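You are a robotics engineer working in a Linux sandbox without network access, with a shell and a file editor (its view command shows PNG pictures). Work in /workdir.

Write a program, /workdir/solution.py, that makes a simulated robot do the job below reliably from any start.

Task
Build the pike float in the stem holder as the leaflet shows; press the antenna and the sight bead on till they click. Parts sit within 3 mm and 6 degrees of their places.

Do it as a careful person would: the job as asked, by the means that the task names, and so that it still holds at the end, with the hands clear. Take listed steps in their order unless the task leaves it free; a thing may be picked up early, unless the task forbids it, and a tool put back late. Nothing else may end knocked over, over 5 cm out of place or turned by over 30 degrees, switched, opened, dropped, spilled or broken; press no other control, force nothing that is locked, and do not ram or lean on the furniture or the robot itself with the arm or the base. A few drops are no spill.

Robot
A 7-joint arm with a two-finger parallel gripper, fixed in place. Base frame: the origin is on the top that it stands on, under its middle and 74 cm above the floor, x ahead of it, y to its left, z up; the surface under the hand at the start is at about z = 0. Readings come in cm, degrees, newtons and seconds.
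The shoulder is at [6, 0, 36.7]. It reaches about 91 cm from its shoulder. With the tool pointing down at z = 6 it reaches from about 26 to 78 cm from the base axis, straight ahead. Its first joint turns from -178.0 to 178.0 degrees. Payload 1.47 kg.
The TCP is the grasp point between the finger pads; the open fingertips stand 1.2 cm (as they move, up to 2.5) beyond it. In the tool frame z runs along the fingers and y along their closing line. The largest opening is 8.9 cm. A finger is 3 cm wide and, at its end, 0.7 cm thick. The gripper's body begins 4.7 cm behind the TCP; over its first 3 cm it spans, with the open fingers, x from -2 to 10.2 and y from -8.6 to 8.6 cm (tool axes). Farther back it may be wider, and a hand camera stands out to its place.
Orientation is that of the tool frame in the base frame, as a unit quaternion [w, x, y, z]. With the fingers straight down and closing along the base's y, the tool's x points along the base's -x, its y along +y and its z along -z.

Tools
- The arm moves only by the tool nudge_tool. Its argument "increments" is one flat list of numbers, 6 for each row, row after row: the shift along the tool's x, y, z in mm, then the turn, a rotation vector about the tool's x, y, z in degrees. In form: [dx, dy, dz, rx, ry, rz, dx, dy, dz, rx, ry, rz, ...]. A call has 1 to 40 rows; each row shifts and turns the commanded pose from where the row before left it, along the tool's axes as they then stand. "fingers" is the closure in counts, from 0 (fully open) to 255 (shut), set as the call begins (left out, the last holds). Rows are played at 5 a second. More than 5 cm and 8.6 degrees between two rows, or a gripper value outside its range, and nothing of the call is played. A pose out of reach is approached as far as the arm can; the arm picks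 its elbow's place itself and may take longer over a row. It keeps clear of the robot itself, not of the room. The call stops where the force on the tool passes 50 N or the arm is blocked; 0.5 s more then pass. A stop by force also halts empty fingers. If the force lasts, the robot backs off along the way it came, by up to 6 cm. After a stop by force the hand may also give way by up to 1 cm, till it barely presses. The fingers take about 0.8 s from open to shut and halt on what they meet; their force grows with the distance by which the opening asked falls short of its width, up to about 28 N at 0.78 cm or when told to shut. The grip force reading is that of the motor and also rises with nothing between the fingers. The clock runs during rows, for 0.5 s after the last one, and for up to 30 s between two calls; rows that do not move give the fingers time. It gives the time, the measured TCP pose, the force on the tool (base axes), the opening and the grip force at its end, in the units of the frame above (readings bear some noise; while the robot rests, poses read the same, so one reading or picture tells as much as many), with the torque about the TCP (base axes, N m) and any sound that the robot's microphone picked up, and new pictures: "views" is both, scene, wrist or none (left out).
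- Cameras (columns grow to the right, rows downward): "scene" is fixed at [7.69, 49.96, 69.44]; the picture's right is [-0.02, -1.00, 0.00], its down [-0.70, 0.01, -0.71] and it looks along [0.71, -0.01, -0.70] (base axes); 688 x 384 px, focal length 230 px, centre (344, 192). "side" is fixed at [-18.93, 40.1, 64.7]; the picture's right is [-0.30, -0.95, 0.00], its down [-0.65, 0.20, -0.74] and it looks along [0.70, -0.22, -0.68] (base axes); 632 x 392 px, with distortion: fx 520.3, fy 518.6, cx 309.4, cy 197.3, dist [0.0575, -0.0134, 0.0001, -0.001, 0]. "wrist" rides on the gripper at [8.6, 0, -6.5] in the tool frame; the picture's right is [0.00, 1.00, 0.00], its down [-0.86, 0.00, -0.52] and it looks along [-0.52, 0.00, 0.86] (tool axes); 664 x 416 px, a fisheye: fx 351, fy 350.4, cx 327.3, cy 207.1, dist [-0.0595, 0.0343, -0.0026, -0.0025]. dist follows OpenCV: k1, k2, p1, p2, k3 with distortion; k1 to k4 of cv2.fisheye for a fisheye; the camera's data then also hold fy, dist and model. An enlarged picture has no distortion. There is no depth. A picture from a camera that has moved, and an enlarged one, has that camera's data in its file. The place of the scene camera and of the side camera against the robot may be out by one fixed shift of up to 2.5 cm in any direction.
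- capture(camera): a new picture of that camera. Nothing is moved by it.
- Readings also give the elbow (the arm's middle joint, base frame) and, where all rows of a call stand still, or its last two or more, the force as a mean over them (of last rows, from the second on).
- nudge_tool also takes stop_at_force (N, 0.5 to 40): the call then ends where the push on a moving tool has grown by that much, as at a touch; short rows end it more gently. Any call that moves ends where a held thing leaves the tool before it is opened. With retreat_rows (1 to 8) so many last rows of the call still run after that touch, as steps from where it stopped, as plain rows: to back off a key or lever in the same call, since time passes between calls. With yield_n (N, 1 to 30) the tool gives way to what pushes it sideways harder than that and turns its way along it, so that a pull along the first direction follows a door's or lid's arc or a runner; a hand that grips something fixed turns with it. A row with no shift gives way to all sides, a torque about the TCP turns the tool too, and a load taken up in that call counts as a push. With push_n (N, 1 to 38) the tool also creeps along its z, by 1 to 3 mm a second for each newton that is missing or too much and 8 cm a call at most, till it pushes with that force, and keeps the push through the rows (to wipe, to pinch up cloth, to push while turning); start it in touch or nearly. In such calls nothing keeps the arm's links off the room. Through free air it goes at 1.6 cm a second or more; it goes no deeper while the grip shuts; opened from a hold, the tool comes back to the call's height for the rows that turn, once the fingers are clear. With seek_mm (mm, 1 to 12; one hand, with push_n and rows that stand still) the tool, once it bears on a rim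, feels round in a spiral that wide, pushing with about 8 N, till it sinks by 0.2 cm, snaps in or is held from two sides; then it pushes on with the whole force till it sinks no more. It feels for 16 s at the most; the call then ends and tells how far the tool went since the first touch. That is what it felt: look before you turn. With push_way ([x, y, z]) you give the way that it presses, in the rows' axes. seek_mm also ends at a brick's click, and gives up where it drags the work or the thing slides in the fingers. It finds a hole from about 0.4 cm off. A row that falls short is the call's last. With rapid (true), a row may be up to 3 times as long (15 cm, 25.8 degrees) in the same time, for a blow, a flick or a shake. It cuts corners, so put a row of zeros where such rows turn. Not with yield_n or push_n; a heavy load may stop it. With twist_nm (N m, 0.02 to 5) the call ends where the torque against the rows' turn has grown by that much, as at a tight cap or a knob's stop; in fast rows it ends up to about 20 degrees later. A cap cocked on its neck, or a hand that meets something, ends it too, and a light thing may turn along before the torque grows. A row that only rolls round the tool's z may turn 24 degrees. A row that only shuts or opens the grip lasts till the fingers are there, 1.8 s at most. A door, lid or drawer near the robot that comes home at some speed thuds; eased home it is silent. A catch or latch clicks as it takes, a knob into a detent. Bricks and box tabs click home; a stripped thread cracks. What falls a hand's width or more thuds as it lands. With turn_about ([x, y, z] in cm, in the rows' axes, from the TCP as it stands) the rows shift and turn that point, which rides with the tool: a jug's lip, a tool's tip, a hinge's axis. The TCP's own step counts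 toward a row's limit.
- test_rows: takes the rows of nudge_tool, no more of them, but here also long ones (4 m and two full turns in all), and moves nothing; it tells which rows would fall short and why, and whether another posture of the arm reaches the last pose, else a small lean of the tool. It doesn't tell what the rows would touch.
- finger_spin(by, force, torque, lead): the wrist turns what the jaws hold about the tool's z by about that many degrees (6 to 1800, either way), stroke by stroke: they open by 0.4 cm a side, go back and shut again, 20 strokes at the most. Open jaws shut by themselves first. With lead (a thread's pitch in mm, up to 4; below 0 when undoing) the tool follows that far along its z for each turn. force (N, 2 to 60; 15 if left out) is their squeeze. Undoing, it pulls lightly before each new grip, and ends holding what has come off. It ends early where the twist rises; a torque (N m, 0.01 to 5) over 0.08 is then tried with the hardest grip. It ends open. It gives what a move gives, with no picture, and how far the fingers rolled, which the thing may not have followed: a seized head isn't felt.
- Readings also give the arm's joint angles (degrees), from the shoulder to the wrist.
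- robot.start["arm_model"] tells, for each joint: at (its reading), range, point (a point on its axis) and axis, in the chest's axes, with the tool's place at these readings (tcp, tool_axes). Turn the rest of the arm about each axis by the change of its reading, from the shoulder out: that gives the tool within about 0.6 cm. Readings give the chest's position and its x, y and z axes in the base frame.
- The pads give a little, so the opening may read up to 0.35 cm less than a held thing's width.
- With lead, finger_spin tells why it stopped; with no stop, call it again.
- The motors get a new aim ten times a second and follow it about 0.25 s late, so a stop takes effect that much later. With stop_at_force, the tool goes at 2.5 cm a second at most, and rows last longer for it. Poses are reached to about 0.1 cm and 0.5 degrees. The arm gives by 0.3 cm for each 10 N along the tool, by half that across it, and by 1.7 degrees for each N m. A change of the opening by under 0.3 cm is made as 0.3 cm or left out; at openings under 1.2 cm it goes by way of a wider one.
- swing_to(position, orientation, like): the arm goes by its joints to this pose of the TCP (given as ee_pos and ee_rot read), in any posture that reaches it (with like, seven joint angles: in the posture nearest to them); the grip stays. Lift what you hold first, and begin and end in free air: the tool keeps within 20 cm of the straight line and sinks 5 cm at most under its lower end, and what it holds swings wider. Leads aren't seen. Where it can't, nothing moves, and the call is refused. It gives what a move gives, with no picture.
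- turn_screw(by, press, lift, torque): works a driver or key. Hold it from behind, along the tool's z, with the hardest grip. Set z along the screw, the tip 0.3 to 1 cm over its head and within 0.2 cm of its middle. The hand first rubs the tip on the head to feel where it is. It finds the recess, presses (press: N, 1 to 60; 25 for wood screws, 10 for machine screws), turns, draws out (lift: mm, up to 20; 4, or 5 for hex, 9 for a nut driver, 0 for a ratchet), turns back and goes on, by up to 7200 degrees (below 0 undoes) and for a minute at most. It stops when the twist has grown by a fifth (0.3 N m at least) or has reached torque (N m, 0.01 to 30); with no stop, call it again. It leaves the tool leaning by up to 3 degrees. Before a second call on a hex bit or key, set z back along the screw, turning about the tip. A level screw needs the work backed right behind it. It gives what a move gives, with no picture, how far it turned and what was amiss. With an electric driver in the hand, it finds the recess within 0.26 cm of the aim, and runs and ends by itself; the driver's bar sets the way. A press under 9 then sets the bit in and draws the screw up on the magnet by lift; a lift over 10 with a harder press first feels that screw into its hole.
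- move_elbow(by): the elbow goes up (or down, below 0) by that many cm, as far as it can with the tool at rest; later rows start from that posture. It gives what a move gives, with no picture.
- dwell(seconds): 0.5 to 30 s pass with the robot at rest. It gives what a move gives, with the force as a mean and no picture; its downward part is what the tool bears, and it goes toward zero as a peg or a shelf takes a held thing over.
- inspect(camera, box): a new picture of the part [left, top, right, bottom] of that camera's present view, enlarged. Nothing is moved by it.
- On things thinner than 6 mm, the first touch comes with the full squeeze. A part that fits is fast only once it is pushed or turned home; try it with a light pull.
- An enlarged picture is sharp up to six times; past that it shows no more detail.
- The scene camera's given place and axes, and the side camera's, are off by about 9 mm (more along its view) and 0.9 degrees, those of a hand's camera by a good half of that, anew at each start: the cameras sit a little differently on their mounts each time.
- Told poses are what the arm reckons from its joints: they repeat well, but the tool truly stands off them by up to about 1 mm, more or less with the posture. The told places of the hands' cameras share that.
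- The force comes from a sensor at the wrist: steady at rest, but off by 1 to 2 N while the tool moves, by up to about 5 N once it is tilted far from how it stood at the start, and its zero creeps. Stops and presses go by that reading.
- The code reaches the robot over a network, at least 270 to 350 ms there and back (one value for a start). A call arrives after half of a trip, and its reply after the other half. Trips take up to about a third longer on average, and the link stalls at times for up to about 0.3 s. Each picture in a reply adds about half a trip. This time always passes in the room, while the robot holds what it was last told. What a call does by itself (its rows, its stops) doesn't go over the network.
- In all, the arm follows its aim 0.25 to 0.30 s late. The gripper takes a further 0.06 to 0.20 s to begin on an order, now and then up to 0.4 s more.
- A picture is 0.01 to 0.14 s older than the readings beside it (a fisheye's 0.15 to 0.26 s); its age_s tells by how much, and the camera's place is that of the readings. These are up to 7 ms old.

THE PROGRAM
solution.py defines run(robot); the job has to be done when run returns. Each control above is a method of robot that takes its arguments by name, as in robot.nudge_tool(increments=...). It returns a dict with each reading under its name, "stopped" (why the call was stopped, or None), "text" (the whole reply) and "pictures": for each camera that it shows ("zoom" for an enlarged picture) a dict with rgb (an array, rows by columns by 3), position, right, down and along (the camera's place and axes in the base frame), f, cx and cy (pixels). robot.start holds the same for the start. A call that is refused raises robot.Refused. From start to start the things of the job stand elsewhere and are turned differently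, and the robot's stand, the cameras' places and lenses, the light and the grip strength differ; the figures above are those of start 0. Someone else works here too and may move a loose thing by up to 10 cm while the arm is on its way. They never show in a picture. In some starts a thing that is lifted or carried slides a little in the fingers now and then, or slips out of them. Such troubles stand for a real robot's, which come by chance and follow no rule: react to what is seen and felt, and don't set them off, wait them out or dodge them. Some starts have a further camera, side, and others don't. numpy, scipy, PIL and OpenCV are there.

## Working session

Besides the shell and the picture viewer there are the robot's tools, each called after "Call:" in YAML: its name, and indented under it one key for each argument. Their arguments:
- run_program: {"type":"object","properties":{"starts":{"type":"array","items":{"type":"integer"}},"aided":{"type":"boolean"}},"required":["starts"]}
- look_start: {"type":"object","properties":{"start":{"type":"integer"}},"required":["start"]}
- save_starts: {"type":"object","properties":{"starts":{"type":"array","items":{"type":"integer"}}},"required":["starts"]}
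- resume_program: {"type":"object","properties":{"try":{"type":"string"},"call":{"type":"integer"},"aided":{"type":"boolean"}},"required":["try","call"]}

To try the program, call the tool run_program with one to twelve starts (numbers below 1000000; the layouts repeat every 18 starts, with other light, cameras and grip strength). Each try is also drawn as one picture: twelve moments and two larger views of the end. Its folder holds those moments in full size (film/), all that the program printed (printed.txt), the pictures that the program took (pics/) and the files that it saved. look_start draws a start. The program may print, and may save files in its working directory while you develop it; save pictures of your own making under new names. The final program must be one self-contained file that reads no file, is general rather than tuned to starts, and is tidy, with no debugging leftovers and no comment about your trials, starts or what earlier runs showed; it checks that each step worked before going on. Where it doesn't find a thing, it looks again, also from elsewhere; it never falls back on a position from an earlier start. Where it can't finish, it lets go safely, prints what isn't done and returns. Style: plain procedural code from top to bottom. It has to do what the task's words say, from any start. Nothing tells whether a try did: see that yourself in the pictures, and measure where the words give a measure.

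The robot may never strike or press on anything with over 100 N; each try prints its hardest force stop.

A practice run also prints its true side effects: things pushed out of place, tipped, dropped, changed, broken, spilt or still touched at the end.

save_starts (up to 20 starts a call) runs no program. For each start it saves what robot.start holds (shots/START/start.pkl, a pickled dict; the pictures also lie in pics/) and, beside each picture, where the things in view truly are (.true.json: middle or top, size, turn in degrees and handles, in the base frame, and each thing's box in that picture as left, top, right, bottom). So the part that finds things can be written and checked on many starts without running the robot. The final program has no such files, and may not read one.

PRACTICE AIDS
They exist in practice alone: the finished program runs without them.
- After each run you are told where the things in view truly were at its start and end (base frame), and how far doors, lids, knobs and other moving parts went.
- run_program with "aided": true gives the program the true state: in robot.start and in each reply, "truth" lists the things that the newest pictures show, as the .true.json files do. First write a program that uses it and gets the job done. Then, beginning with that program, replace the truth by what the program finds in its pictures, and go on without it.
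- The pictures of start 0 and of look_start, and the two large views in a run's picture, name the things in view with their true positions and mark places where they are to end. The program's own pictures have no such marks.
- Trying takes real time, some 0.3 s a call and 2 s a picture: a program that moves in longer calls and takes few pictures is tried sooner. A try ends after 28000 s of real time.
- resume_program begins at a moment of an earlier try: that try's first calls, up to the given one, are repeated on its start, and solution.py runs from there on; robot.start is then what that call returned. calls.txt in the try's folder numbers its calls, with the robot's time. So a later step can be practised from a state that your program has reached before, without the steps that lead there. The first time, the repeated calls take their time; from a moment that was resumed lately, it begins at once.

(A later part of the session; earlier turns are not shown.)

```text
truly, at the end (base frame, cm): float stem middle [44.3, 18.3, 8.6], turned -2.0 degrees; small steel ring middle [65.1, 16.4, 0.5], turned -115.0 degrees; large brass ring middle [73.2, 24.3, 0.5], turned -53.0 degrees; balsa belly middle [38.0, 16.8, 2.4], turned 108.0 degrees; black band middle [74.9, 31.3, 0.5], turned 112.0 degrees; orange crown middle [58.0, 8.6, 1.5], turned 153.0 degrees; white collar middle [62.8, 36.4, 0.5], turned -33.0 degrees; lime antenna middle [44.8, 34.3, 3.8], turned -2.0 degrees; red sight bead middle [56.9, 35.6, 1.0], turned -67.0 degrees; pike float leaflet middle [56.6, 52.9, 13.3], turned 0.0 degrees; peg board middle [44.6, 26.5, 1.7], turned -2.0 degrees; thumb nut middle [34.8, 25.7, 0.8], turned 0.0 degrees
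swing [35.09 13.34 40.  ] want [ 26.9 -22.9   0.  125.9  -3.   86.5 162.7] True got [26.6, -22.8, 0.2, 125.8, -2.9, 86.6, 162.7] [35.15, 13.36, 40.01] t 8.3 None
swing [56.8 23.3 31. ] want [ 24.6  17.8   0.   97.    0.   65.2 135. ] True got [25.1, 18.1, -0.6, 96.6, 0.3, 65.7, 134.6] [56.8, 23.31, 30.96] t 11.4 None
swing [56.8 23.3 31. ] want [24.6 17.8  0.  97.   0.  65.2 45. ] True got [23.6, 18.0, 1.3, 96.8, -0.7, 65.4, 45.5] [56.81, 23.34, 30.96] t 15.5 None
swing [56.8 23.3 31. ] want [ 24.6  17.8   0.   96.9   0.   65.2 -45. ] True got [22.0, 17.8, 3.0, 97.0, -1.0, 65.3, -44.2] [56.82, 23.26, 31.0] t 19.5 None
swing [56.8 23.3 31. ] want [  24.6   17.8    0.    97.     0.    65.2 -135. ] True got [22.5, 17.8, 2.4, 97.1, -0.8, 65.1, -134.6] [56.83, 23.26, 30.96] t 23.5 None
swing [66.18 19.82 33.  ] want [  15.9   45.     0.    50.     5.9   93.  -143.8] True got [14.6, 45.0, 2.9, 50.2, 3.8, 92.9, -143.1] [66.15, 19.84, 32.97] t 26.7 None
swing [53.32 13.92 33.  ] want [ 13.1   0.5   0.  117.6  10.   56.8 -61.6] True got [16.1, 0.3, -3.0, 117.9, 9.9, 56.5, -61.5] [53.29, 13.94, 33.01] t 30.6 None
swing [47.42 26.78 33.  ] want [ 36.2   0.5   0.  117.6 -10.   56.8  61.6] True got [27.6, 0.3, 8.7, 117.8, -10.3, 56.7, 61.9] [47.35, 26.78, 32.99] t 35.3 None
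swing [60.28 32.68 33.  ] want [ 33.4  45.    0.   50.1  -5.9  93.  143.9] True got [34.8, 45.4, -2.8, 49.5, -4.1, 93.4, 143.2] [60.23, 32.7, 32.99] t 39.2 None

start 4: the program ran to its end; ended at 41 s after 19 calls; force stops 0; side effects: none; picture: runs/009_start4/film.png
truly, at the start (base frame, cm): float stem middle [26.0, 24.9, 8.6], turned -7.0 degrees; small steel ring middle [51.0, 20.4, 0.5], turned -125.0 degrees; large brass ring middle [41.2, 32.4, 0.5], turned -139.0 degrees; balsa belly middle [16.8, 45.0, 2.4], turned -148.0 degrees; black band middle [40.8, 15.1, 0.5], turned 72.0 degrees; orange crown middle [49.9, 28.7, 1.5], turned 103.0 degrees; white collar middle [17.0, 36.2, 0.5], turned 87.0 degrees; lime antenna middle [27.8, 40.8, 3.8], turned -7.0 degrees; red sight bead middle [56.2, 37.6, 1.0], turned -35.0 degrees; peg board middle [27.0, 33.1, 1.7], turned -7.0 degrees; thumb nut middle [14.8, 30.7, 0.8], turned 0.0 degrees; steel spacer middle [14.5, 23.2, 0.5], turned 0.0 degrees; pike float leaflet middle [36.5, 58.1, 13.3], turned 0.0 degrees; thumb nut middle [8.5, 30.7, 0.8], turned 0.0 degrees; steel spacer middle [9.0, 23.2, 0.5], turned 0.0 degrees
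truly, at the end (base frame, cm): float stem middle [26.0, 24.9, 8.6], turned -7.0 degrees; small steel ring middle [51.0, 20.4, 0.5], turned -125.0 degrees; large brass ring middle [41.2, 32.4, 0.5], turned -139.0 degrees; balsa belly middle [16.8, 45.0, 2.4], turned -148.0 degrees; black band middle [40.8, 15.1, 0.5], turned 72.0 degrees; orange crown middle [49.9, 28.7, 1.5], turned 103.0 degrees; white collar middle [17.0, 36.2, 0.5], turned 87.0 degrees; lime antenna middle [27.8, 40.8, 3.8], turned -7.0 degrees; red sight bead middle [56.2, 37.6, 1.0], turned -35.0 degrees; pike float leaflet middle [36.5, 58.1, 13.3], turned 0.0 degrees; peg board middle [27.0, 33.1, 1.7], turned -7.0 degrees; thumb nut middle [14.8, 30.7, 0.8], turned 0.0 degrees; steel spacer middle [14.5, 23.2, 0.5], turned 0.0 degrees
swing [29.55 21.67 40.  ] want [ 44.9 -22.9   0.  125.9  -3.   86.5 162.7] True got [42.7, -22.8, 2.0, 125.8, -2.6, 86.6, 162.2] [29.53, 21.69, 40.01] t 8.5 None
swing [38.5 29.9 31. ] want [ 42.6  -4.2   0.  124.5  -0.   59.7 135. ] True got [44.0, -4.1, -1.3, 124.5, -0.2, 59.7, 135.1] [38.5, 29.89, 30.96] t 11.4 None
swing [38.5 29.9 31. ] want [ 42.6  -4.2   0.  124.5  -0.   59.7  45. ] True got [45.1, -4.1, -2.6, 124.6, -0.1, 59.5, 45.0] [38.57, 29.93, 30.97] t 15.5 None
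swing [38.5 29.9 31. ] want [ 42.6  -4.2   0.  124.5  -0.   59.7 -45. ] True got [46.4, -4.2, -3.7, 124.5, -0.2, 59.8, -44.9] [38.48, 29.9, 31.06] t 19.8 None
swing [38.5 29.9 31. ] want [  42.6   -4.2    0.   124.6   -0.    59.6 -135. ] True got [47.7, -4.2, -5.0, 124.5, -0.4, 59.7, -134.7] [38.48, 29.9, 31.04] t 23.8 None
swing [48.49 29.48 33.  ] want [  32.2   15.6    0.    95.5    5.8   77.2 -147.1] True got [31.8, 15.8, 0.4, 95.3, 5.8, 77.4, -147.1] [48.54, 29.43, 32.94] t 26.9 None
swing [38.08 19.91 33.  ] want [ 27.3 -21.7   0.  139.4  10.3  57.7 -65.5] True got [26.9, -21.9, 0.4, 139.8, 10.4, 57.2, -65.6] [38.07, 19.91, 32.96] t 30.9 None
swing [28.51 30.32 33.  ] want [ 57.9 -21.7   0.  139.4 -10.3  57.7  65.5] True got [55.4, -21.7, 2.3, 139.6, -9.3, 57.3, 65.0] [28.53, 30.32, 32.96] t 35.9 None
swing [38.92 39.89 33.  ] want [ 53.   15.6   0.   95.5  -5.8  77.2 147. ] True got [53.1, 15.7, -0.2, 95.4, -5.7, 77.3, 146.8] [38.95, 39.9, 32.98] t 39.9 None

start 5: the program ran to its end; ended at 35 s after 19 calls; force stops 0; side effects: none; picture: runs/009_start5/film.png
truly, at the start (base frame, cm): float stem middle [26.4, -36.5, 8.6], turned -77.0 degrees; small steel ring middle [29.8, -72.5, 0.5], turned -105.0 degrees; large brass ring middle [18.1, -35.9, 0.5], turned -117.0 degrees; balsa belly middle [16.8, -47.8, 2.4], turned -53.0 degrees; black band middle [38.1, -63.8, 0.5], turned 150.0 degrees; orange crown middle [40.6, -45.3, 1.5], turned -97.0 degrees; white collar middle [18.2, -20.1, 0.5], turned -85.0 degrees; lime antenna middle [42.0, -32.9, 3.8], turned -77.0 degrees; red sight bead middle [23.9, -55.4, 1.0], turned -37.0 degrees; sinker mould leaflet middle [58.1, -4.0, 13.3], turned -90.0 degrees; mould top middle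 [38.7, -4.0, 0.8], turned -90.0 degrees; thumb nut middle [30.7, -18.5, 0.8], turned -90.0 degrees; thumb nut middle [30.7, -24.8, 0.8], turned -90.0 degrees; steel spacer middle [23.2, -19.0, 0.5], turned -90.0 degrees; steel spacer middle [23.2, -24.5, 0.5], turned -90.0 degrees; peg board middle [34.5, -34.6, 1.7], turned -77.0 degrees
truly, at the end (base frame, cm): float stem middle [26.4, -36.5, 8.6], turned -77.0 degrees; small steel ring middle [29.8, -72.5, 0.5], turned -105.0 degrees; large brass ring middle [18.1, -35.9, 0.5], turned -117.0 degrees; balsa belly middle [16.8, -47.8, 2.4], turned -53.0 degrees; black band middle [38.1, -63.8, 0.5], turned 150.0 degrees; orange crown middle [40.6, -45.3, 1.5], turned -97.0 degrees; white collar middle [18.2, -20.1, 0.5], turned -85.0 degrees; lime antenna middle [42.0, -32.9, 3.8], turned -77.0 degrees; red sight bead middle [23.9, -55.4, 1.0], turned -37.0 degrees; pike float leaflet middle [58.1, -46.5, 13.3], turned -90.0 degrees; peg board middle [34.5, -34.6, 1.7], turned -77.0 degrees; thumb nut middle [30.7, -24.8, 0.8], turned -90.0 degrees
swing [ 20.73 -28.41  40.  ] want [-60.3 -22.9   0.  125.9  -3.   86.5 162.7] True got [-59.9, -22.9, -0.5, 125.9, -3.2, 86.6, 162.7] [20.68, -28.44, 40.02] t 3.5 None
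swing [ 31.4 -49.   31. ] want [-62.6  16.4   0.   98.9  -0.   64.7 135. ] True got [-58.8, 16.5, -4.3, 98.9, 1.3, 64.6, 134.2] [31.41, -49.07, 30.96] t 6.7 None
swing [ 31.4 -49.   31. ] want [-62.6  16.5   0.   98.9  -0.   64.7  45. ] True got [-61.7, 16.5, -1.1, 98.9, 0.3, 64.7, 44.8] [31.41, -49.03, 30.96] t 10.7 None
swing [ 31.4 -49.   31. ] want [-62.6  16.4   0.   98.9  -0.   64.6 -45. ] True got [-62.1, 16.5, -0.5, 98.9, 0.2, 64.7, -45.0] [31.44, -48.97, 30.99] t 14.7 None
swing [ 31.4 -49.   31. ] want [ -62.6   16.4    0.    98.9   -0.    64.6 -135. ] True got [-63.1, 16.4, 0.6, 98.9, -0.2, 64.7, -135.1] [31.36, -49.01, 30.99] t 18.7 None
swing [ 28.38 -58.53  33.  ] want [ -71.4   42.3    0.    54.7    5.9   91.1 -144.1] True got [-71.4, 42.4, 0.1, 54.4, 5.7, 91.3, -144.1] [28.36, -58.55, 33.07] t 21.8 None
swing [ 21.87 -45.98  33.  ] want [-74.3  -0.8   0.  119.1  10.   56.6 -61.9] True got [-69.3, -1.0, -5.0, 119.2, 9.9, 56.5, -61.8] [21.82, -45.98, 33.03] t 25.6 None
swing [ 34.42 -39.47  33.  ] want [-50.9  -0.8   0.  119.1 -10.   56.6  61.9] True got [-56.4, -0.8, 5.6, 119.1, -10.0, 56.6, 61.9] [34.45, -39.47, 32.95] t 30.2 None
swing [ 40.93 -52.02  33.  ] want [-53.8  42.4   0.   54.6  -5.9  91.1 144.1] True got [-52.1, 43.0, -3.3, 53.5, -3.7, 91.8, 143.0] [40.98, -52.09, 32.98] t 34.1 None

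start 6: the program ran to its end; ended at 36 s after 19 calls; force stops 0; side effects: none; picture: runs/009_start6/film.png
truly, at the start (base frame, cm): float stem middle [35.7, 20.6, 8.6], turned 0.0 degrees; small steel ring middle [60.1, 36.9, 0.5], turned -176.0 degrees; large brass ring middle [52.9, 37.5, 0.5], turned -179.0 degrees; balsa belly middle [52.3, 30.5, 2.4], turned -25.0 degrees; black band middle [76.8, 25.1, 0.5], turned 56.0 degrees; orange crown middle [57.4, 13.9, 1.5], turned -61.0 degrees; white collar middle [58.1, 21.1, 0.5], turned 138.0 degrees; lime antenna middle [35.8, 36.6, 3.8], turned 0.0 degrees; red sight bead middle [42.1, 7.6, 1.0], turned 113.0 degrees; blue-lidded stock jar middle [65.7, -40.0, 37.1], turned 180.0 degrees; blue jar lid middle [65.7, -40.0, 44.7], turned 180.0 degrees
truly, at the end (base frame, cm): float stem middle [35.7, 20.6, 8.6], turned 0.0 degrees; small steel ring middle [60.1, 36.9, 0.5], turned -176.0 degrees; large brass ring middle [52.9, 37.5, 0.5], turned -179.0 degrees; balsa belly middle [52.3, 30.5, 2.4], turned -25.0 degrees; black band middle [76.8, 25.1, 0.5], turned 56.0 degrees; orange crown middle [57.4, 13.9, 1.5], turned -61.0 degrees; white collar middle [58.1, 21.1, 0.5], turned 138.0 degrees; lime antenna middle [35.8, 36.6, 3.8], turned 0.0 degrees; red sight bead middle [42.1, 7.6, 1.0], turned 113.0 degrees; pike float leaflet middle [48.9, 52.4, 13.3], turned 1.0 degrees; peg board middle [35.7, 28.9, 1.7], turned 0.0 degrees; thumb nut middle [24.8, 25.7, 0.8], turned 0.0 degrees
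swing [33.36 16.6  40.  ] want [ 33.5 -22.9   0.  126.   -3.   86.5 162.7] True got [30.5, -23.1, 2.5, 126.1, -2.2, 86.2, 161.8] [33.39, 16.59, 40.0] t 4.1 None
swing [48.2 25.6 31. ] want [ 31.2   5.4   0.  113.4   0.   61.2 135. ] True got [30.6, 5.5, 0.7, 113.2, -0.3, 61.2, 135.1] [48.25, 25.57, 31.03] t 7.2 None
swing [48.2 25.6 31. ] want [ 31.2   5.4   0.  113.4   0.   61.2  45. ] True got [26.3, 5.4, 5.1, 113.4, -0.4, 61.1, 45.2] [48.23, 25.58, 31.01] t 11.2 None
swing [48.2 25.6 31. ] want [ 31.2   5.4   0.  113.4   0.   61.2 -45. ] True got [22.1, 5.6, 9.4, 113.2, -0.9, 61.3, -44.4] [48.21, 25.59, 30.98] t 15.2 None
swing [48.2 25.6 31. ] want [  31.2    5.4    0.   113.4    0.    61.2 -135. ] True got [26.2, 5.6, 5.3, 113.1, -0.6, 61.5, -134.4] [48.19, 25.66, 31.0] t 19.3 None
swing [57.91 23.22 33.  ] want [  21.7   26.4    0.    80.     5.8   81.8 -145.8] True got [21.6, 26.7, 0.2, 79.5, 5.7, 82.1, -145.6] [57.98, 23.25, 32.98] t 22.2 None
swing [45.82 15.89 33.  ] want [ 17.9 -11.6   0.  130.5  10.2  56.3 -63.7] True got [17.2, -11.7, 0.6, 130.5, 10.2, 56.3, -63.8] [45.79, 15.86, 33.02] t 26.1 None
swing [38.49 27.98 33.  ] want [ 44.6 -11.6   0.  130.5 -10.2  56.3  63.7] True got [42.6, -11.7, 1.9, 130.5, -9.7, 56.3, 63.2] [38.46, 27.93, 33.0] t 30.9 None
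swing [50.58 35.31 33.  ] want [ 40.8  26.4   0.   80.   -5.8  81.8 145.8] True got [42.1, 26.5, -1.7, 79.9, -5.1, 81.8, 145.6] [50.56, 35.35, 32.94] t 34.8 None

start 7: the program ran to its end; ended at 40 s after 19 calls; force stops 0; side effects: none; picture: runs/009_start7/film.png
truly, at the start (base frame, cm): float stem middle [35.3, 17.2, 8.6], turned 6.0 degrees; small steel ring middle [44.8, 17.3, 0.5], turned -82.0 degrees; large brass ring middle [63.9, 21.1, 0.5], turned -107.0 degrees; balsa belly middle [59.1, 34.8, 2.4], turned 175.0 degrees; black band middle [46.4, 10.3, 0.5], turned -6.0 degrees; orange crown middle [55.7, 16.6, 1.5], turned -7.0 degrees; white collar middle [44.7, 39.5, 0.5], turned 137.0 degrees; lime antenna middle [33.6, 33.1, 3.8], turned 6.0 degrees; red sight bead middle [58.9, 29.2, 1.0], turned 20.0 degrees; thumb nut middle [24.8, 30.7, 0.8], turned 0.0 degrees; pike float leaflet middle [46.5, 58.1, 13.3], turned 0.0 degrees; peg board middle [34.4, 25.4, 1.7], turned 6.0 degrees; thumb nut middle [18.5, 30.7, 0.8], turned 0.0 degrees; steel spacer middle [24.5, 23.2, 0.5], turned 0.0 degrees; steel spacer middle [19.0, 23.2, 0.5], turned 0.0 degrees; mould top middle [4.0, 38.7, 0.8], turned 0.0 degrees
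truly, at the end (base frame, cm): float stem middle [35.3, 17.2, 8.6], turned 6.0 degrees; small steel ring middle [44.8, 17.3, 0.5], turned -82.0 degrees; large brass ring middle [63.9, 21.1, 0.5], turned -107.0 degrees; balsa belly middle [59.1, 34.8, 2.4], turned 175.0 degrees; black band middle [46.4, 10.3, 0.5], turned -6.0 degrees; orange crown middle [55.7, 16.6, 1.5], turned -7.0 degrees; white collar middle [44.7, 39.5, 0.5], turned 137.0 degrees; lime antenna middle [33.6, 33.1, 3.8], turned 6.0 degrees; red sight bead middle [58.9, 29.2, 1.0], turned 20.0 degrees; pike float leaflet middle [46.5, 58.1, 13.3], turned 0.0 degrees; peg board middle [34.4, 25.4, 1.7], turned 6.0 degrees; thumb nut middle [24.8, 30.7, 0.8], turned 0.0 degrees; steel spacer middle [24.5, 23.2, 0.5], turned 0.0 degrees
swing [34.26 15.01 40.  ] want [ 30.3 -22.9   0.  125.9  -3.   86.5 162.7] True got [28.9, -22.9, 1.1, 125.9, -2.6, 86.4, 162.2] [34.33, 15.02, 40.0] t 8.6 None
swing [47.8 22.2 31. ] want [ 28.    1.7   0.  117.9   0.   60.4 135. ] True got [29.4, 2.1, -1.5, 117.4, 0.2, 60.9, 135.0] [47.85, 22.22, 30.99] t 11.4 None
swing [47.8 22.2 31. ] want [ 28.    1.7   0.  117.9   0.   60.4  45. ] True got [27.2, 1.9, 0.8, 117.6, -0.2, 60.7, 44.9] [47.82, 22.24, 31.0] t 15.4 None
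swing [47.8 22.2 31. ] want [ 28.    1.7   0.  117.8   0.   60.4 -45. ] True got [25.2, 1.6, 2.9, 118.0, -0.3, 60.2, -44.8] [47.8, 22.21, 30.95] t 19.4 None
swing [47.8 22.2 31. ] want [  28.     1.7    0.   117.8    0.    60.4 -135. ] True got [23.3, 1.8, 4.7, 117.8, -0.2, 60.4, -134.8] [47.83, 22.22, 30.99] t 23.4 None
swing [57.36 19.27 33.  ] want [  18.1   22.     0.    86.4    5.8   79.8 -146.3] True got [16.5, 22.3, 2.0, 86.1, 5.2, 80.0, -145.9] [57.43, 19.25, 32.99] t 26.3 None
swing [44.87 12.64 33.  ] want [ 13.9 -15.4   0.  134.1  10.3  56.6 -64.4] True got [15.0, -15.4, -1.0, 134.1, 9.9, 56.6, -63.9] [44.87, 12.64, 32.99] t 30.2 None
swing [38.24 25.13 33.  ] want [ 42.  -15.5   0.  134.1 -10.3  56.6  64.4] True got [39.8, -15.6, 2.0, 134.3, -9.5, 56.3, 63.8] [38.21, 25.13, 32.94] t 34.9 None
swing [50.73 31.76 33.  ] want [ 37.8  22.    0.   86.4  -5.8  79.8 146.3] True got [37.3, 22.3, 0.5, 86.1, -5.9, 80.0, 146.4] [50.8, 31.76, 32.97] t 38.8 None

start 8: the program ran to its end; ended at 39 s after 19 calls; force stops 0; side effects: none; picture: runs/009_start8/film.png
truly, at the start (base frame, cm): float stem middle [22.9, 24.0, 8.6], turned -4.0 degrees; small steel ring middle [32.8, 36.2, 0.5], turned 132.0 degrees; large brass ring middle [43.3, 18.7, 0.5], turned -99.0 degrees; balsa belly middle [57.7, 19.7, 2.4], turned 68.0 degrees; black band middle [53.0, 29.4, 0.5], turned -70.0 degrees; orange crown middle [41.9, 40.5, 1.5], turned 130.0 degrees; white collar middle [45.7, 14.5, 0.5], turned -121.0 degrees; lime antenna middle [24.1, 39.9, 3.8], turned -4.0 degrees; red sight bead middle [28.0, 16.3, 1.0], turned 171.0 degrees; thumb nut middle [14.8, 30.7, 0.8], turned 0.0 degrees; peg board middle [23.5, 32.2, 1.7], turned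 -4.0 degrees; thumb nut middle [8.5, 30.7, 0.8], turned 0.0 degrees; pike float leaflet middle [37.6, 58.2, 13.3], turned 1.0 degrees; steel spacer middle [14.5, 23.2, 0.5], turned 0.0 degrees; steel spacer middle [9.0, 23.2, 0.5], turned 0.0 degrees; sinker mould leaflet middle [-6.0, 58.1, 13.3], turned 0.0 degrees
truly, at the end (base frame, cm): float stem middle [22.9, 24.0, 8.6], turned -4.0 degrees; small steel ring middle [32.8, 36.2, 0.5], turned 132.0 degrees; large brass ring middle [43.3, 18.7, 0.5], turned -99.0 degrees; balsa belly middle [57.7, 19.7, 2.4], turned 68.0 degrees; black band middle [53.0, 29.4, 0.5], turned -70.0 degrees; orange crown middle [41.9, 40.5, 1.5], turned 130.0 degrees; white collar middle [45.7, 14.5, 0.5], turned -121.0 degrees; lime antenna middle [24.1, 39.9, 3.8], turned -4.0 degrees; red sight bead middle [28.0, 16.3, 1.0], turned 171.0 degrees; pike float leaflet middle [37.6, 58.2, 13.3], turned 1.0 degrees; peg board middle [23.5, 32.2, 1.7], turned -4.0 degrees; thumb nut middle [14.8, 30.7, 0.8], turned 0.0 degrees; steel spacer middle [14.5, 23.2, 0.5], turned 0.0 degrees; thumb nut middle [8.5, 30.7, 0.8], turned 0.0 degrees; steel spacer middle [9.0, 23.2, 0.5], turned 0.0 degrees
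swing [28.78 22.47 40.  ] want [ 46.9 -22.9   0.  125.9  -3.   86.5 162.7] True got [42.6, -23.0, 3.6, 126.0, -1.9, 86.3, 161.4] [28.78, 22.5, 39.99] t 7.8 None
swing [35.4 29.  31. ] want [ 44.6  -9.6   0.  130.3  -0.   59.4 135. ] True got [44.4, -9.3, 0.2, 130.0, 0.0, 59.6, 134.9] [35.42, 29.01, 30.93] t 10.6 None
swing [35.4 29.  31. ] want [ 44.6  -9.6   0.  130.3  -0.   59.4  45. ] True got [44.4, -9.7, 0.3, 130.3, -0.1, 59.3, 45.0] [35.38, 29.01, 31.01] t 14.6 None
swing [35.4 29.  31. ] want [ 44.6  -9.6   0.  130.3  -0.   59.4 -45. ] True got [44.5, -9.7, 0.1, 130.4, 0.1, 59.2, -45.0] [35.39, 29.03, 31.0] t 18.5 None
swing [35.4 29.  31. ] want [  44.6   -9.7    0.   130.3   -0.    59.4 -135. ] True got [45.3, -9.5, -0.8, 130.2, 0.1, 59.3, -135.3] [35.45, 29.03, 30.97] t 22.5 None
swing [45.4  28.93 33.  ] want [  33.7   10.1    0.   102.8    5.8   75.5 -147.8] True got [32.9, 10.5, 0.8, 102.4, 5.6, 75.8, -147.5] [45.48, 28.94, 32.94] t 25.3 None
swing [35.33 19.   33.  ] want [ 27.9 -27.5   0.  144.   10.3  59.2 -66.7] True got [28.0, -27.6, 0.0, 144.1, 10.0, 59.0, -66.2] [35.31, 19.03, 33.02] t 29.2 None
swing [25.4  29.07 33.  ] want [ 61.3 -27.5   0.  144.  -10.3  59.2  66.7] True got [58.9, -27.6, 2.2, 144.0, -9.0, 58.9, 65.4] [25.42, 29.1, 33.0] t 34.0 None
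swing [35.47 39.   33.  ] want [ 55.5  10.1   0.  102.8  -5.8  75.5 147.8] True got [53.4, 10.2, 2.3, 102.7, -6.2, 75.5, 148.2] [35.5, 39.03, 33.0] t 37.8 None

start 9: the program ran to its end; ended at 41 s after 19 calls; force stops 0; side effects: none; picture: runs/009_start9/film.png
truly, at the start (base frame, cm): float stem middle [44.0, 22.2, 8.6], turned 0.0 degrees; small steel ring middle [59.4, 20.4, 0.5], turned -27.0 degrees; large brass ring middle [70.0, 31.5, 0.5], turned 71.0 degrees; balsa belly middle [54.0, 42.2, 2.4], turned 169.0 degrees; black band middle [53.0, 14.0, 0.5], turned 58.0 degrees; orange crown middle [82.9, 32.2, 1.5], turned 175.0 degrees; white collar middle [59.6, 14.2, 0.5], turned -24.0 degrees; lime antenna middle [44.0, 38.2, 3.8], turned 0.0 degrees; red sight bead middle [73.9, 38.1, 1.0], turned -11.0 degrees; thumb nut middle [28.5, 30.7, 0.8], turned 0.0 degrees; thumb nut middle [34.8, 30.7, 0.8], turned 0.0 degrees; steel spacer middle [29.0, 23.2, 0.5], turned 0.0 degrees; steel spacer middle [34.5, 23.2, 0.5], turned 0.0 degrees; mould top middle [14.0, 38.7, 0.8], turned 0.0 degrees; peg board middle [44.0, 30.4, 1.7], turned 0.0 degrees; sinker mould leaflet middle [14.0, 58.1, 13.3], turned 0.0 degrees
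truly, at the end (base frame, cm): float stem middle [44.0, 22.2, 8.6], turned 0.0 degrees; small steel ring middle [59.4, 20.4, 0.5], turned -27.0 degrees; large brass ring middle [70.0, 31.5, 0.5], turned 71.0 degrees; balsa belly middle [54.0, 42.2, 2.4], turned 169.0 degrees; black band middle [53.0, 14.0, 0.5], turned 58.0 degrees; orange crown middle [82.9, 32.2, 1.5], turned 175.0 degrees; white collar middle [59.6, 14.2, 0.5], turned -24.0 degrees; lime antenna middle [44.0, 38.2, 3.8], turned 0.0 degrees; red sight bead middle [73.9, 38.1, 1.0], turned -11.0 degrees; pike float leaflet middle [56.5, 58.1, 13.3], turned 0.0 degrees; peg board middle [44.0, 30.4, 1.7], turned 0.0 degrees; thumb nut middle [34.8, 30.7, 0.8], turned 0.0 degrees; steel spacer middle [34.5, 23.2, 0.5], turned 0.0 degrees
swing [34.17 15.17 40.  ] want [ 30.6 -22.9   0.  125.9  -3.   86.5 162.7] True got [28.2, -23.0, 1.9, 126.0, -2.3, 86.4, 161.8] [34.15, 15.2, 39.98] t 8.3 None
swing [56.5 27.2 31. ] want [ 28.3  20.7   0.   92.9  -0.   66.4 135. ] True got [26.9, 21.0, 1.6, 92.4, -0.6, 66.9, 135.3] [56.56, 27.18, 30.95] t 11.4 None
swing [56.5 27.2 31. ] want [28.3 20.7  0.  92.9 -0.  66.4 45. ] True got [26.8, 20.8, 1.8, 92.8, -0.7, 66.5, 45.4] [56.49, 27.25, 30.95] t 15.5 None
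swing [56.5 27.2 31. ] want [ 28.3  20.7   0.   92.9  -0.   66.4 -45. ] True got [26.0, 20.7, 2.7, 92.9, -1.0, 66.4, -44.4] [56.55, 27.2, 31.02] t 19.6 None
swing [56.5 27.2 31. ] want [  28.3   20.7    0.    92.9   -0.    66.4 -135. ] True got [28.5, 20.7, -0.4, 92.9, 0.4, 66.5, -135.5] [56.51, 27.18, 30.99] t 23.7 None
swing [66.08 24.33 33.  ] want [  19.7   52.8    0.    36.6    6.    98.6 -143.1] True got [19.4, 52.9, 1.0, 36.3, 5.0, 98.6, -142.6] [66.14, 24.35, 33.07] t 27.1 None
swing [53.63 17.62 33.  ] want [ 17.1   3.1   0.  114.5   9.9  57.2 -61.2] True got [18.7, 2.9, -1.7, 114.7, 10.2, 56.9, -61.4] [53.64, 17.6, 33.07] t 31.0 None
swing [46.92 30.07 33.  ] want [ 39.5   3.1   0.  114.5  -9.9  57.2  61.2] True got [33.1, 3.1, 6.7, 114.6, -10.5, 57.2, 61.7] [46.87, 30.09, 32.96] t 35.7 None
swing [59.37 36.78 33.  ] want [ 36.9  52.9   0.   36.5  -6.   98.7 143.1] True got [37.6, 53.2, -2.0, 35.8, -4.6, 99.0, 142.7] [59.41, 36.79, 33.02] t 39.6 None

start 11: the program ran to its end; ended at 40 s after 19 calls; force stops 0; side effects: none; picture: runs/009_start11/film.png
truly, at the start (base frame, cm): float stem middle [28.1, 21.1, 8.6], turned 0.0 degrees; small steel ring middle [39.8, 40.2, 0.5], turned 79.0 degrees; large brass ring middle [56.1, 31.1, 0.5], turned -34.0 degrees; balsa belly middle [48.9, 13.1, 2.4], turned -8.0 degrees; black band middle [30.8, 12.4, 0.5], turned -53.0 degrees; orange crown middle [51.2, 22.1, 1.5], turned 94.0 degrees; white collar middle [22.7, 46.1, 0.5], turned -58.0 degrees; lime antenna middle [28.0, 37.1, 3.8], turned 0.0 degrees; red sight bead middle [65.9, 26.8, 1.0], turned 133.0 degrees; stock red and navy float middle [62.3, -32.6, 30.2], turned 158.0 degrees; blue-lidded stock jar middle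 [60.7, -35.0, 37.1], turned 180.0 degrees
truly, at the end (base frame, cm): float stem middle [28.1, 21.1, 8.6], turned 0.0 degrees; small steel ring middle [39.8, 40.2, 0.5], turned 79.0 degrees; large brass ring middle [56.1, 31.1, 0.5], turned -34.0 degrees; balsa belly middle [48.9, 13.1, 2.4], turned -8.0 degrees; black band middle [30.8, 12.4, 0.5], turned -53.0 degrees; orange crown middle [51.2, 22.1, 1.5], turned 94.0 degrees; white collar middle [22.7, 46.1, 0.5], turned -58.0 degrees; lime antenna middle [28.0, 37.1, 3.8], turned 0.0 degrees; red sight bead middle [65.9, 26.8, 1.0], turned 133.0 degrees; pike float leaflet middle [50.3, 56.3, 13.3], turned -5.0 degrees; peg board middle [28.1, 29.3, 1.7], turned 0.0 degrees; thumb nut middle [19.8, 30.7, 0.8], turned 0.0 degrees; steel spacer middle [19.5, 23.2, 0.5], turned 0.0 degrees; thumb nut middle [13.5, 30.7, 0.8], turned 0.0 degrees; steel spacer middle [14.0, 23.2, 0.5], turned 0.0 degrees
swing [31.55 19.27 40.  ] want [ 39.3 -22.9   0.  125.9  -3.   86.5 162.7] True got [34.4, -23.1, 4.2, 126.0, -1.8, 86.4, 161.3] [31.51, 19.27, 40.02] t 8.0 None
swing [40.6 26.1 31. ] want [ 37.   -5.7   0.  126.2  -0.   59.5 135. ] True got [35.9, -5.3, 1.2, 125.8, -0.2, 60.0, 135.4] [40.62, 26.13, 30.95] t 10.8 None
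swing [40.6 26.1 31. ] want [ 37.   -5.7   0.  126.2  -0.   59.5  45. ] True got [38.3, -5.7, -1.2, 126.1, -0.4, 59.7, 45.2] [40.59, 26.08, 31.02] t 14.9 None
swing [40.6 26.1 31. ] want [ 37.   -5.7   0.  126.2  -0.   59.5 -45. ] True got [40.9, -5.9, -3.8, 126.4, -0.6, 59.2, -44.5] [40.6, 26.11, 31.01] t 19.0 None
swing [40.6 26.1 31. ] want [  37.    -5.7    0.   126.2   -0.    59.5 -135. ] True got [43.7, -5.8, -6.5, 126.3, -0.8, 59.3, -134.4] [40.64, 26.12, 30.97] t 23.1 None
swing [50.5  24.71 33.  ] want [  26.5   14.     0.    97.7    5.8   76.7 -147.3] True got [25.4, 14.2, 1.3, 97.5, 5.4, 76.8, -147.0] [50.53, 24.69, 32.94] t 26.0 None
swing [39.21 16.2  33.  ] want [ 21.3 -23.3   0.  140.8  10.3  58.  -65.8] True got [19.7, -23.5, 1.4, 140.9, 11.1, 58.0, -66.4] [39.2, 16.19, 32.99] t 29.9 None
swing [30.7  27.49 33.  ] want [ 52.7 -23.3   0.  140.8 -10.3  58.   65.8] True got [50.7, -23.4, 1.9, 140.9, -9.3, 57.7, 64.9] [30.68, 27.51, 32.97] t 34.8 None
swing [41.99 36.   33.  ] want [ 47.5  14.    0.   97.7  -5.8  76.6 147.3] True got [46.3, 14.3, 1.4, 97.3, -6.1, 76.9, 147.5] [42.02, 36.03, 32.97] t 38.7 None

start 12: the program ran to its end; ended at 37 s after 19 calls; force stops 0; side effects: none; picture: runs/009_start12/film.png
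truly, at the start (base frame, cm): float stem middle [40.9, -5.0, 8.6], turned -46.0 degrees; small steel ring middle [60.8, 1.4, 0.5], turned 153.0 degrees; large brass ring middle [62.1, -27.9, 0.5], turned -141.0 degrees; balsa belly middle [44.3, -14.4, 1.8], turned 133.0 degrees; black band middle [65.7, -36.5, 0.5], turned 14.0 degrees; orange crown middle [60.5, -7.5, 1.5], turned 117.0 degrees; white collar middle [54.4, -25.0, 0.5], turned 36.0 degrees; lime antenna middle [52.5, 6.1, 3.8], turned -46.0 degrees; red sight bead middle [43.2, -17.9, 1.0], turned 22.0 degrees; steel spacer middle [33.7, -0.9, 0.5], turned -45.0 degrees; steel spacer middle [29.8, 3.0, 0.5], turned -45.0 degrees; thumb nut middle [39.2, 4.2, 0.8], turned -45.0 degrees; peg board middle [46.9, 0.7, 1.7], turned -46.0 degrees
truly, at the end (base frame, cm): float stem middle [40.9, -5.0, 8.6], turned -46.0 degrees; small steel ring middle [60.8, 1.4, 0.5], turned 153.0 degrees; large brass ring middle [62.1, -27.9, 0.5], turned -141.0 degrees; balsa belly middle [44.3, -14.4, 1.8], turned 133.0 degrees; black band middle [65.7, -36.5, 0.5], turned 14.0 degrees; orange crown middle [60.5, -7.5, 1.5], turned 117.0 degrees; white collar middle [54.4, -25.0, 0.5], turned 36.0 degrees; lime antenna middle [52.5, 6.1, 3.8], turned -46.0 degrees; red sight bead middle [43.2, -17.9, 1.0], turned 22.0 degrees; pike float leaflet middle [73.9, 8.2, 13.3], turned -45.0 degrees; peg board middle [46.9, 0.7, 1.7], turned -46.0 degrees; thumb nut middle [39.2, 4.2, 0.8], turned -45.0 degrees; steel spacer middle [33.7, -0.9, 0.5], turned -45.0 degrees; thumb nut middle [34.8, 8.6, 0.8], turned -45.0 degrees
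swing [37.27 -6.81 40.  ] want [-10.  -22.9   0.  125.9  -3.   86.5 162.7] True got [-11.0, -22.8, 0.8, 125.9, -2.7, 86.4, 162.6] [37.34, -6.81, 39.97] t 3.5 None
swing [ 53.27 -10.3   31.  ] want [-12.3   3.6   0.  115.5  -0.   60.8 135. ] True got [-9.9, 4.0, -2.4, 115.1, 0.1, 61.2, 135.0] [53.34, -10.27, 30.98] t 6.5 None
swing [ 53.27 -10.3   31.  ] want [-12.3   3.6   0.  115.5  -0.   60.8  45. ] True got [-12.0, 3.8, -0.4, 115.3, 0.1, 61.2, 45.0] [53.27, -10.28, 31.01] t 10.7 None
swing [ 53.27 -10.3   31.  ] want [-12.3   3.6   0.  115.5  -0.   60.8 -45. ] True got [-14.0, 3.6, 1.7, 115.7, 0.1, 60.7, -45.1] [53.26, -10.25, 30.96] t 14.9 None
swing [ 53.27 -10.3   31.  ] want [ -12.3    3.6    0.   115.6   -0.    60.8 -135. ] True got [-16.0, 3.8, 3.8, 115.4, -0.1, 61.0, -135.0] [53.25, -10.28, 30.98] t 19.1 None
swing [ 58.68 -18.72  33.  ] want [ -22.    24.2    0.    83.2    5.8   80.8 -146. ] True got [-22.7, 24.3, 1.0, 83.1, 5.3, 80.9, -145.9] [58.67, -18.76, 33.04] t 22.1 None
swing [ 44.86 -15.71  33.  ] want [-26.  -13.5   0.  132.2  10.3  56.4 -64. ] True got [-26.8, -13.6, 0.7, 132.3, 10.7, 56.5, -64.7] [44.82, -15.7, 33.03] t 26.3 None
swing [47.87 -1.89 33.  ] want [  1.4 -13.4   0.  132.2 -10.3  56.4  64. ] True got [-0.9, -13.3, 2.1, 132.0, -9.6, 56.6, 63.6] [47.87, -1.9, 33.03] t 31.1 None
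swing [61.69 -4.9  33.  ] want [ -2.6  24.3   0.   83.2  -5.8  80.8 146. ] True got [-1.3, 24.4, -1.8, 82.9, -5.0, 80.9, 145.5] [61.69, -4.92, 32.97] t 35.1 None
```

```bash
cd /workdir; sed -i "s/^    print('swing'.*$/    pass/" solution.py; cat > /tmp/t.py <<'E'
import pickle,numpy as np,cv2,sys
rows=[]
for s in (1,4,12):
    v,T,H=pickle.load(open(f'runs/009_start{s}/survey.pkl','rb'))
    ims=[x[0]['rgb'][...,::-1] for x in v]
    rows.append(np.hstack(ims[:3])); 
    if s==1: rows.append(np.hstack(ims[3:6])); rows.append(np.hstack(ims[6:9]))
cv2.imwrite('dev/a.png',np.vstack(rows))
E
python3 /tmp/t.py
```

```text
(no output)
```

Call:
run_program:
  starts: [10,13,14,15,16,17]
  aided: true

```text
start 10: the program ran to its end; ended at 38 s after 19 calls; force stops 0; side effects: none; picture: runs/010_start10/film.png
truly, at the start (base frame, cm): float stem middle [29.0, 22.2, 8.6], turned 0.0 degrees; small steel ring middle [35.0, 9.8, 0.5], turned -1.0 degrees; large brass ring middle [39.3, 18.9, 0.5], turned 123.0 degrees; balsa belly middle [53.4, 37.6, 2.4], turned -125.0 degrees; black band middle [43.3, 41.5, 0.5], turned 57.0 degrees; orange crown middle [62.2, 25.8, 1.5], turned 60.0 degrees; white collar middle [38.3, 8.7, 0.5], turned -7.0 degrees; lime antenna middle [29.0, 38.2, 3.8], turned 0.0 degrees; red sight bead middle [18.9, 39.9, 1.0], turned -130.0 degrees; stock red and navy float middle [62.3, -32.6, 30.2], turned 158.0 degrees; blue-lidded stock jar middle [60.7, -35.0, 37.1], turned 180.0 degrees
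truly, at the end (base frame, cm): float stem middle [29.0, 22.2, 8.6], turned 0.0 degrees; small steel ring middle [35.0, 9.8, 0.5], turned -1.0 degrees; large brass ring middle [39.3, 18.9, 0.5], turned 123.0 degrees; balsa belly middle [53.4, 37.6, 2.4], turned -125.0 degrees; black band middle [43.3, 41.5, 0.5], turned 57.0 degrees; orange crown middle [62.2, 25.8, 1.5], turned 60.0 degrees; white collar middle [38.3, 8.7, 0.5], turned -7.0 degrees; lime antenna middle [29.0, 38.2, 3.8], turned 0.0 degrees; red sight bead middle [18.9, 39.9, 1.0], turned -130.0 degrees; pike float leaflet middle [41.5, 58.1, 13.3], turned 0.0 degrees; peg board middle [29.0, 30.4, 1.7], turned 0.0 degrees; thumb nut middle [19.8, 30.7, 0.8], turned 0.0 degrees; steel spacer middle [19.5, 23.2, 0.5], turned 0.0 degrees; thumb nut middle [13.5, 30.7, 0.8], turned 0.0 degrees

start 13: the program ran to its end; ended at 37 s after 19 calls; force stops 0; side effects: none; picture: runs/010_start13/film.png
truly, at the start (base frame, cm): float stem middle [10.4, -33.2, 8.6], turned -95.0 degrees; small steel ring middle [28.4, -69.6, 0.5], turned 17.0 degrees; large brass ring middle [14.2, -55.1, 0.5], turned -98.0 degrees; balsa belly middle [19.5, -67.5, 2.4], turned -148.0 degrees; black band middle [10.5, -69.6, 0.5], turned -105.0 degrees; orange crown middle [7.7, -51.8, 1.5], turned -174.0 degrees; white collar middle [14.5, -61.4, 0.5], turned -149.0 degrees; lime antenna middle [26.3, -34.6, 3.8], turned -95.0 degrees; red sight bead middle [26.4, -24.8, 1.0], turned 150.0 degrees; peg board middle [18.6, -33.9, 1.7], turned -95.0 degrees; steel spacer middle [13.2, -24.5, 0.5], turned -90.0 degrees; thumb nut middle [20.7, -24.8, 0.8], turned -90.0 degrees; steel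 spacer middle [13.2, -19.0, 0.5], turned -90.0 degrees
truly, at the end (base frame, cm): float stem middle [10.4, -33.2, 8.6], turned -95.0 degrees; small steel ring middle [28.4, -69.6, 0.5], turned 17.0 degrees; large brass ring middle [14.2, -55.1, 0.5], turned -98.0 degrees; balsa belly middle [19.5, -67.5, 2.4], turned -148.0 degrees; black band middle [10.5, -69.6, 0.5], turned -105.0 degrees; orange crown middle [7.7, -51.8, 1.5], turned -174.0 degrees; white collar middle [14.5, -61.4, 0.5], turned -149.0 degrees; lime antenna middle [26.3, -34.6, 3.8], turned -95.0 degrees; red sight bead middle [26.4, -24.8, 1.0], turned 150.0 degrees; pike float leaflet middle [47.6, -49.2, 13.3], turned -88.0 degrees; peg board middle [18.6, -33.9, 1.7], turned -95.0 degrees; thumb nut middle [20.7, -24.8, 0.8], turned -90.0 degrees; steel spacer middle [13.2, -24.5, 0.5], turned -90.0 degrees

start 14: the program ran to its end; ended at 37 s after 19 calls; force stops 0; side effects: none; picture: runs/010_start14/film.png
truly, at the start (base frame, cm): float stem middle [32.0, 22.9, 8.6], turned 0.0 degrees; small steel ring middle [42.7, 32.0, 0.5], turned -21.0 degrees; large brass ring middle [44.4, 11.1, 0.5], turned 172.0 degrees; balsa belly middle [59.9, 31.4, 3.3], turned -109.0 degrees; black band middle [60.8, 31.4, 0.5], turned -16.0 degrees; orange crown middle [56.0, 11.2, 1.5], turned 91.0 degrees; white collar middle [63.1, 12.5, 0.5], turned -28.0 degrees; lime antenna middle [32.1, 38.9, 3.8], turned 0.0 degrees; red sight bead middle [73.4, 34.2, 1.0], turned -169.0 degrees; stock red and navy float middle [64.8, -33.3, 30.2], turned 31.0 degrees; stock red and navy float middle [65.8, -35.0, 30.2], turned -154.0 degrees; blue-lidded stock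 jar middle [65.7, -35.0, 37.1], turned 180.0 degrees
truly, at the end (base frame, cm): float stem middle [32.0, 22.9, 8.6], turned 0.0 degrees; small steel ring middle [42.7, 32.0, 0.5], turned -21.0 degrees; large brass ring middle [44.4, 11.1, 0.5], turned 172.0 degrees; balsa belly middle [59.9, 31.4, 3.3], turned -109.0 degrees; black band middle [60.8, 31.4, 0.5], turned -16.0 degrees; orange crown middle [56.0, 11.2, 1.5], turned 91.0 degrees; white collar middle [63.1, 12.5, 0.5], turned -28.0 degrees; lime antenna middle [32.1, 38.9, 3.8], turned 0.0 degrees; red sight bead middle [73.4, 34.2, 1.0], turned -169.0 degrees; pike float leaflet middle [46.5, 58.1, 13.3], turned 0.0 degrees; peg board middle [32.1, 31.2, 1.7], turned 0.0 degrees; thumb nut middle [24.8, 30.7, 0.8], turned 0.0 degrees; steel spacer middle [24.5, 23.2, 0.5], turned 0.0 degrees; thumb nut middle [18.5, 30.7, 0.8], turned 0.0 degrees; steel spacer middle [19.0, 23.2, 0.5], turned 0.0 degrees

start 15: the program ran to its end; ended at 38 s after 19 calls; force stops 0; side effects: none; picture: runs/010_start15/film.png
truly, at the start (base frame, cm): float stem middle [22.8, 20.0, 8.6], turned -3.0 degrees; small steel ring middle [27.2, 11.9, 0.5], turned 127.0 degrees; large brass ring middle [44.7, 25.0, 0.5], turned -141.0 degrees; balsa belly middle [20.6, 45.9, 2.4], turned -27.0 degrees; black band middle [57.1, 21.8, 0.5], turned 2.0 degrees; orange crown middle [40.2, 34.7, 1.5], turned -27.0 degrees; white collar middle [36.1, 17.1, 0.5], turned 157.0 degrees; lime antenna middle [23.5, 36.0, 3.8], turned -3.0 degrees; red sight bead middle [60.9, 35.6, 1.0], turned 25.0 degrees; stock red and navy float middle [57.3, -32.6, 30.2], turned 158.0 degrees; blue-lidded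 stock jar middle [55.7, -35.0, 37.1], turned 180.0 degrees
truly, at the end (base frame, cm): float stem middle [22.8, 20.0, 8.6], turned -3.0 degrees; small steel ring middle [27.2, 11.9, 0.5], turned 127.0 degrees; large brass ring middle [44.7, 25.0, 0.5], turned -141.0 degrees; balsa belly middle [20.6, 45.9, 2.4], turned -27.0 degrees; black band middle [57.1, 21.8, 0.5], turned 2.0 degrees; orange crown middle [40.2, 34.7, 1.5], turned -27.0 degrees; white collar middle [36.1, 17.1, 0.5], turned 157.0 degrees; lime antenna middle [23.5, 36.0, 3.8], turned -3.0 degrees; red sight bead middle [60.9, 35.6, 1.0], turned 25.0 degrees; pike float leaflet middle [47.6, 53.9, 13.3], turned -1.0 degrees; peg board middle [23.2, 28.2, 1.7], turned -3.0 degrees; thumb nut middle [14.8, 30.7, 0.8], turned 0.0 degrees; steel spacer middle [14.5, 23.2, 0.5], turned 0.0 degrees; thumb nut middle [8.5, 30.7, 0.8], turned 0.0 degrees; steel spacer middle [9.0, 23.2, 0.5], turned 0.0 degrees

start 16: the program ran to its end; ended at 37 s after 19 calls; force stops 0; side effects: none; picture: runs/010_start16/film.png
truly, at the start (base frame, cm): float stem middle [38.0, 15.8, 8.6], turned -1.0 degrees; small steel ring middle [61.8, 26.2, 0.5], turned 116.0 degrees; large brass ring middle [46.9, 27.0, 0.5], turned -126.0 degrees; balsa belly middle [53.0, 11.2, 2.4], turned -16.0 degrees; black band middle [69.3, 27.9, 0.5], turned 89.0 degrees; orange crown middle [52.8, 31.0, 1.5], turned 8.0 degrees; white collar middle [34.1, 40.0, 0.5], turned 20.0 degrees; lime antenna middle [38.3, 31.8, 3.8], turned -1.0 degrees; red sight bead middle [69.7, 9.5, 1.0], turned -96.0 degrees; stock red and navy float middle [69.8, -38.3, 30.2], turned 31.0 degrees; stock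 red and navy float middle [69.9, -40.3, 31.2], turned -68.0 degrees; blue-lidded stock jar middle [70.7, -40.0, 37.1], turned 180.0 degrees; stock red and navy float middle [70.8, -40.0, 30.2], turned -154.0 degrees
truly, at the end (base frame, cm): float stem middle [38.0, 15.8, 8.6], turned -1.0 degrees; small steel ring middle [61.8, 26.2, 0.5], turned 116.0 degrees; large brass ring middle [46.9, 27.0, 0.5], turned -126.0 degrees; balsa belly middle [53.0, 11.2, 2.4], turned -16.0 degrees; black band middle [69.3, 27.9, 0.5], turned 89.0 degrees; orange crown middle [52.8, 31.0, 1.5], turned 8.0 degrees; white collar middle [34.1, 40.0, 0.5], turned 20.0 degrees; lime antenna middle [38.3, 31.8, 3.8], turned -1.0 degrees; red sight bead middle [69.7, 9.5, 1.0], turned -96.0 degrees; pike float leaflet middle [52.3, 52.9, 13.3], turned 1.0 degrees; peg board middle [38.2, 24.0, 1.7], turned -1.0 degrees; thumb nut middle [29.8, 25.7, 0.8], turned 0.0 degrees; steel spacer middle [29.5, 18.2, 0.5], turned 0.0 degrees; thumb nut middle [23.5, 25.7, 0.8], turned 0.0 degrees

start 17: the program ran to its end; ended at 40 s after 19 calls; force stops 0; side effects: none; picture: runs/010_start17/film.png
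truly, at the start (base frame, cm): float stem middle [28.5, 22.1, 8.6], turned 2.0 degrees; small steel ring middle [42.1, 16.8, 0.5], turned -57.0 degrees; large brass ring middle [43.5, 41.4, 0.5], turned 35.0 degrees; balsa belly middle [47.4, 13.9, 2.4], turned 175.0 degrees; black band middle [38.8, 6.3, 0.5], turned -118.0 degrees; orange crown middle [56.3, 18.1, 1.5], turned -82.0 degrees; white collar middle [50.2, 45.5, 0.5], turned -77.0 degrees; lime antenna middle [27.8, 38.1, 3.8], turned 2.0 degrees; red sight bead middle [48.3, 34.8, 1.0], turned 63.0 degrees; peg board middle [28.1, 30.3, 1.7], turned 2.0 degrees; steel spacer middle [19.5, 23.2, 0.5], turned 0.0 degrees; thumb nut middle [19.8, 30.7, 0.8], turned 0.0 degrees; steel spacer middle [14.0, 23.2, 0.5], turned 0.0 degrees
truly, at the end (base frame, cm): float stem middle [28.5, 22.1, 8.6], turned 2.0 degrees; small steel ring middle [42.1, 16.8, 0.5], turned -57.0 degrees; large brass ring middle [43.5, 41.4, 0.5], turned 35.0 degrees; balsa belly middle [47.4, 13.9, 2.4], turned 175.0 degrees; black band middle [38.8, 6.3, 0.5], turned -118.0 degrees; orange crown middle [56.3, 18.1, 1.5], turned -82.0 degrees; white collar middle [50.2, 45.5, 0.5], turned -77.0 degrees; lime antenna middle [27.8, 38.1, 3.8], turned 2.0 degrees; red sight bead middle [48.3, 34.8, 1.0], turned 63.0 degrees; pike float leaflet middle [41.5, 58.1, 13.3], turned 0.0 degrees; peg board middle [28.1, 30.3, 1.7], turned 2.0 degrees; thumb nut middle [19.8, 30.7, 0.8], turned 0.0 degrees; steel spacer middle [19.5, 23.2, 0.5], turned 0.0 degrees; thumb nut middle [13.5, 30.7, 0.8], turned 0.0 degrees
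```

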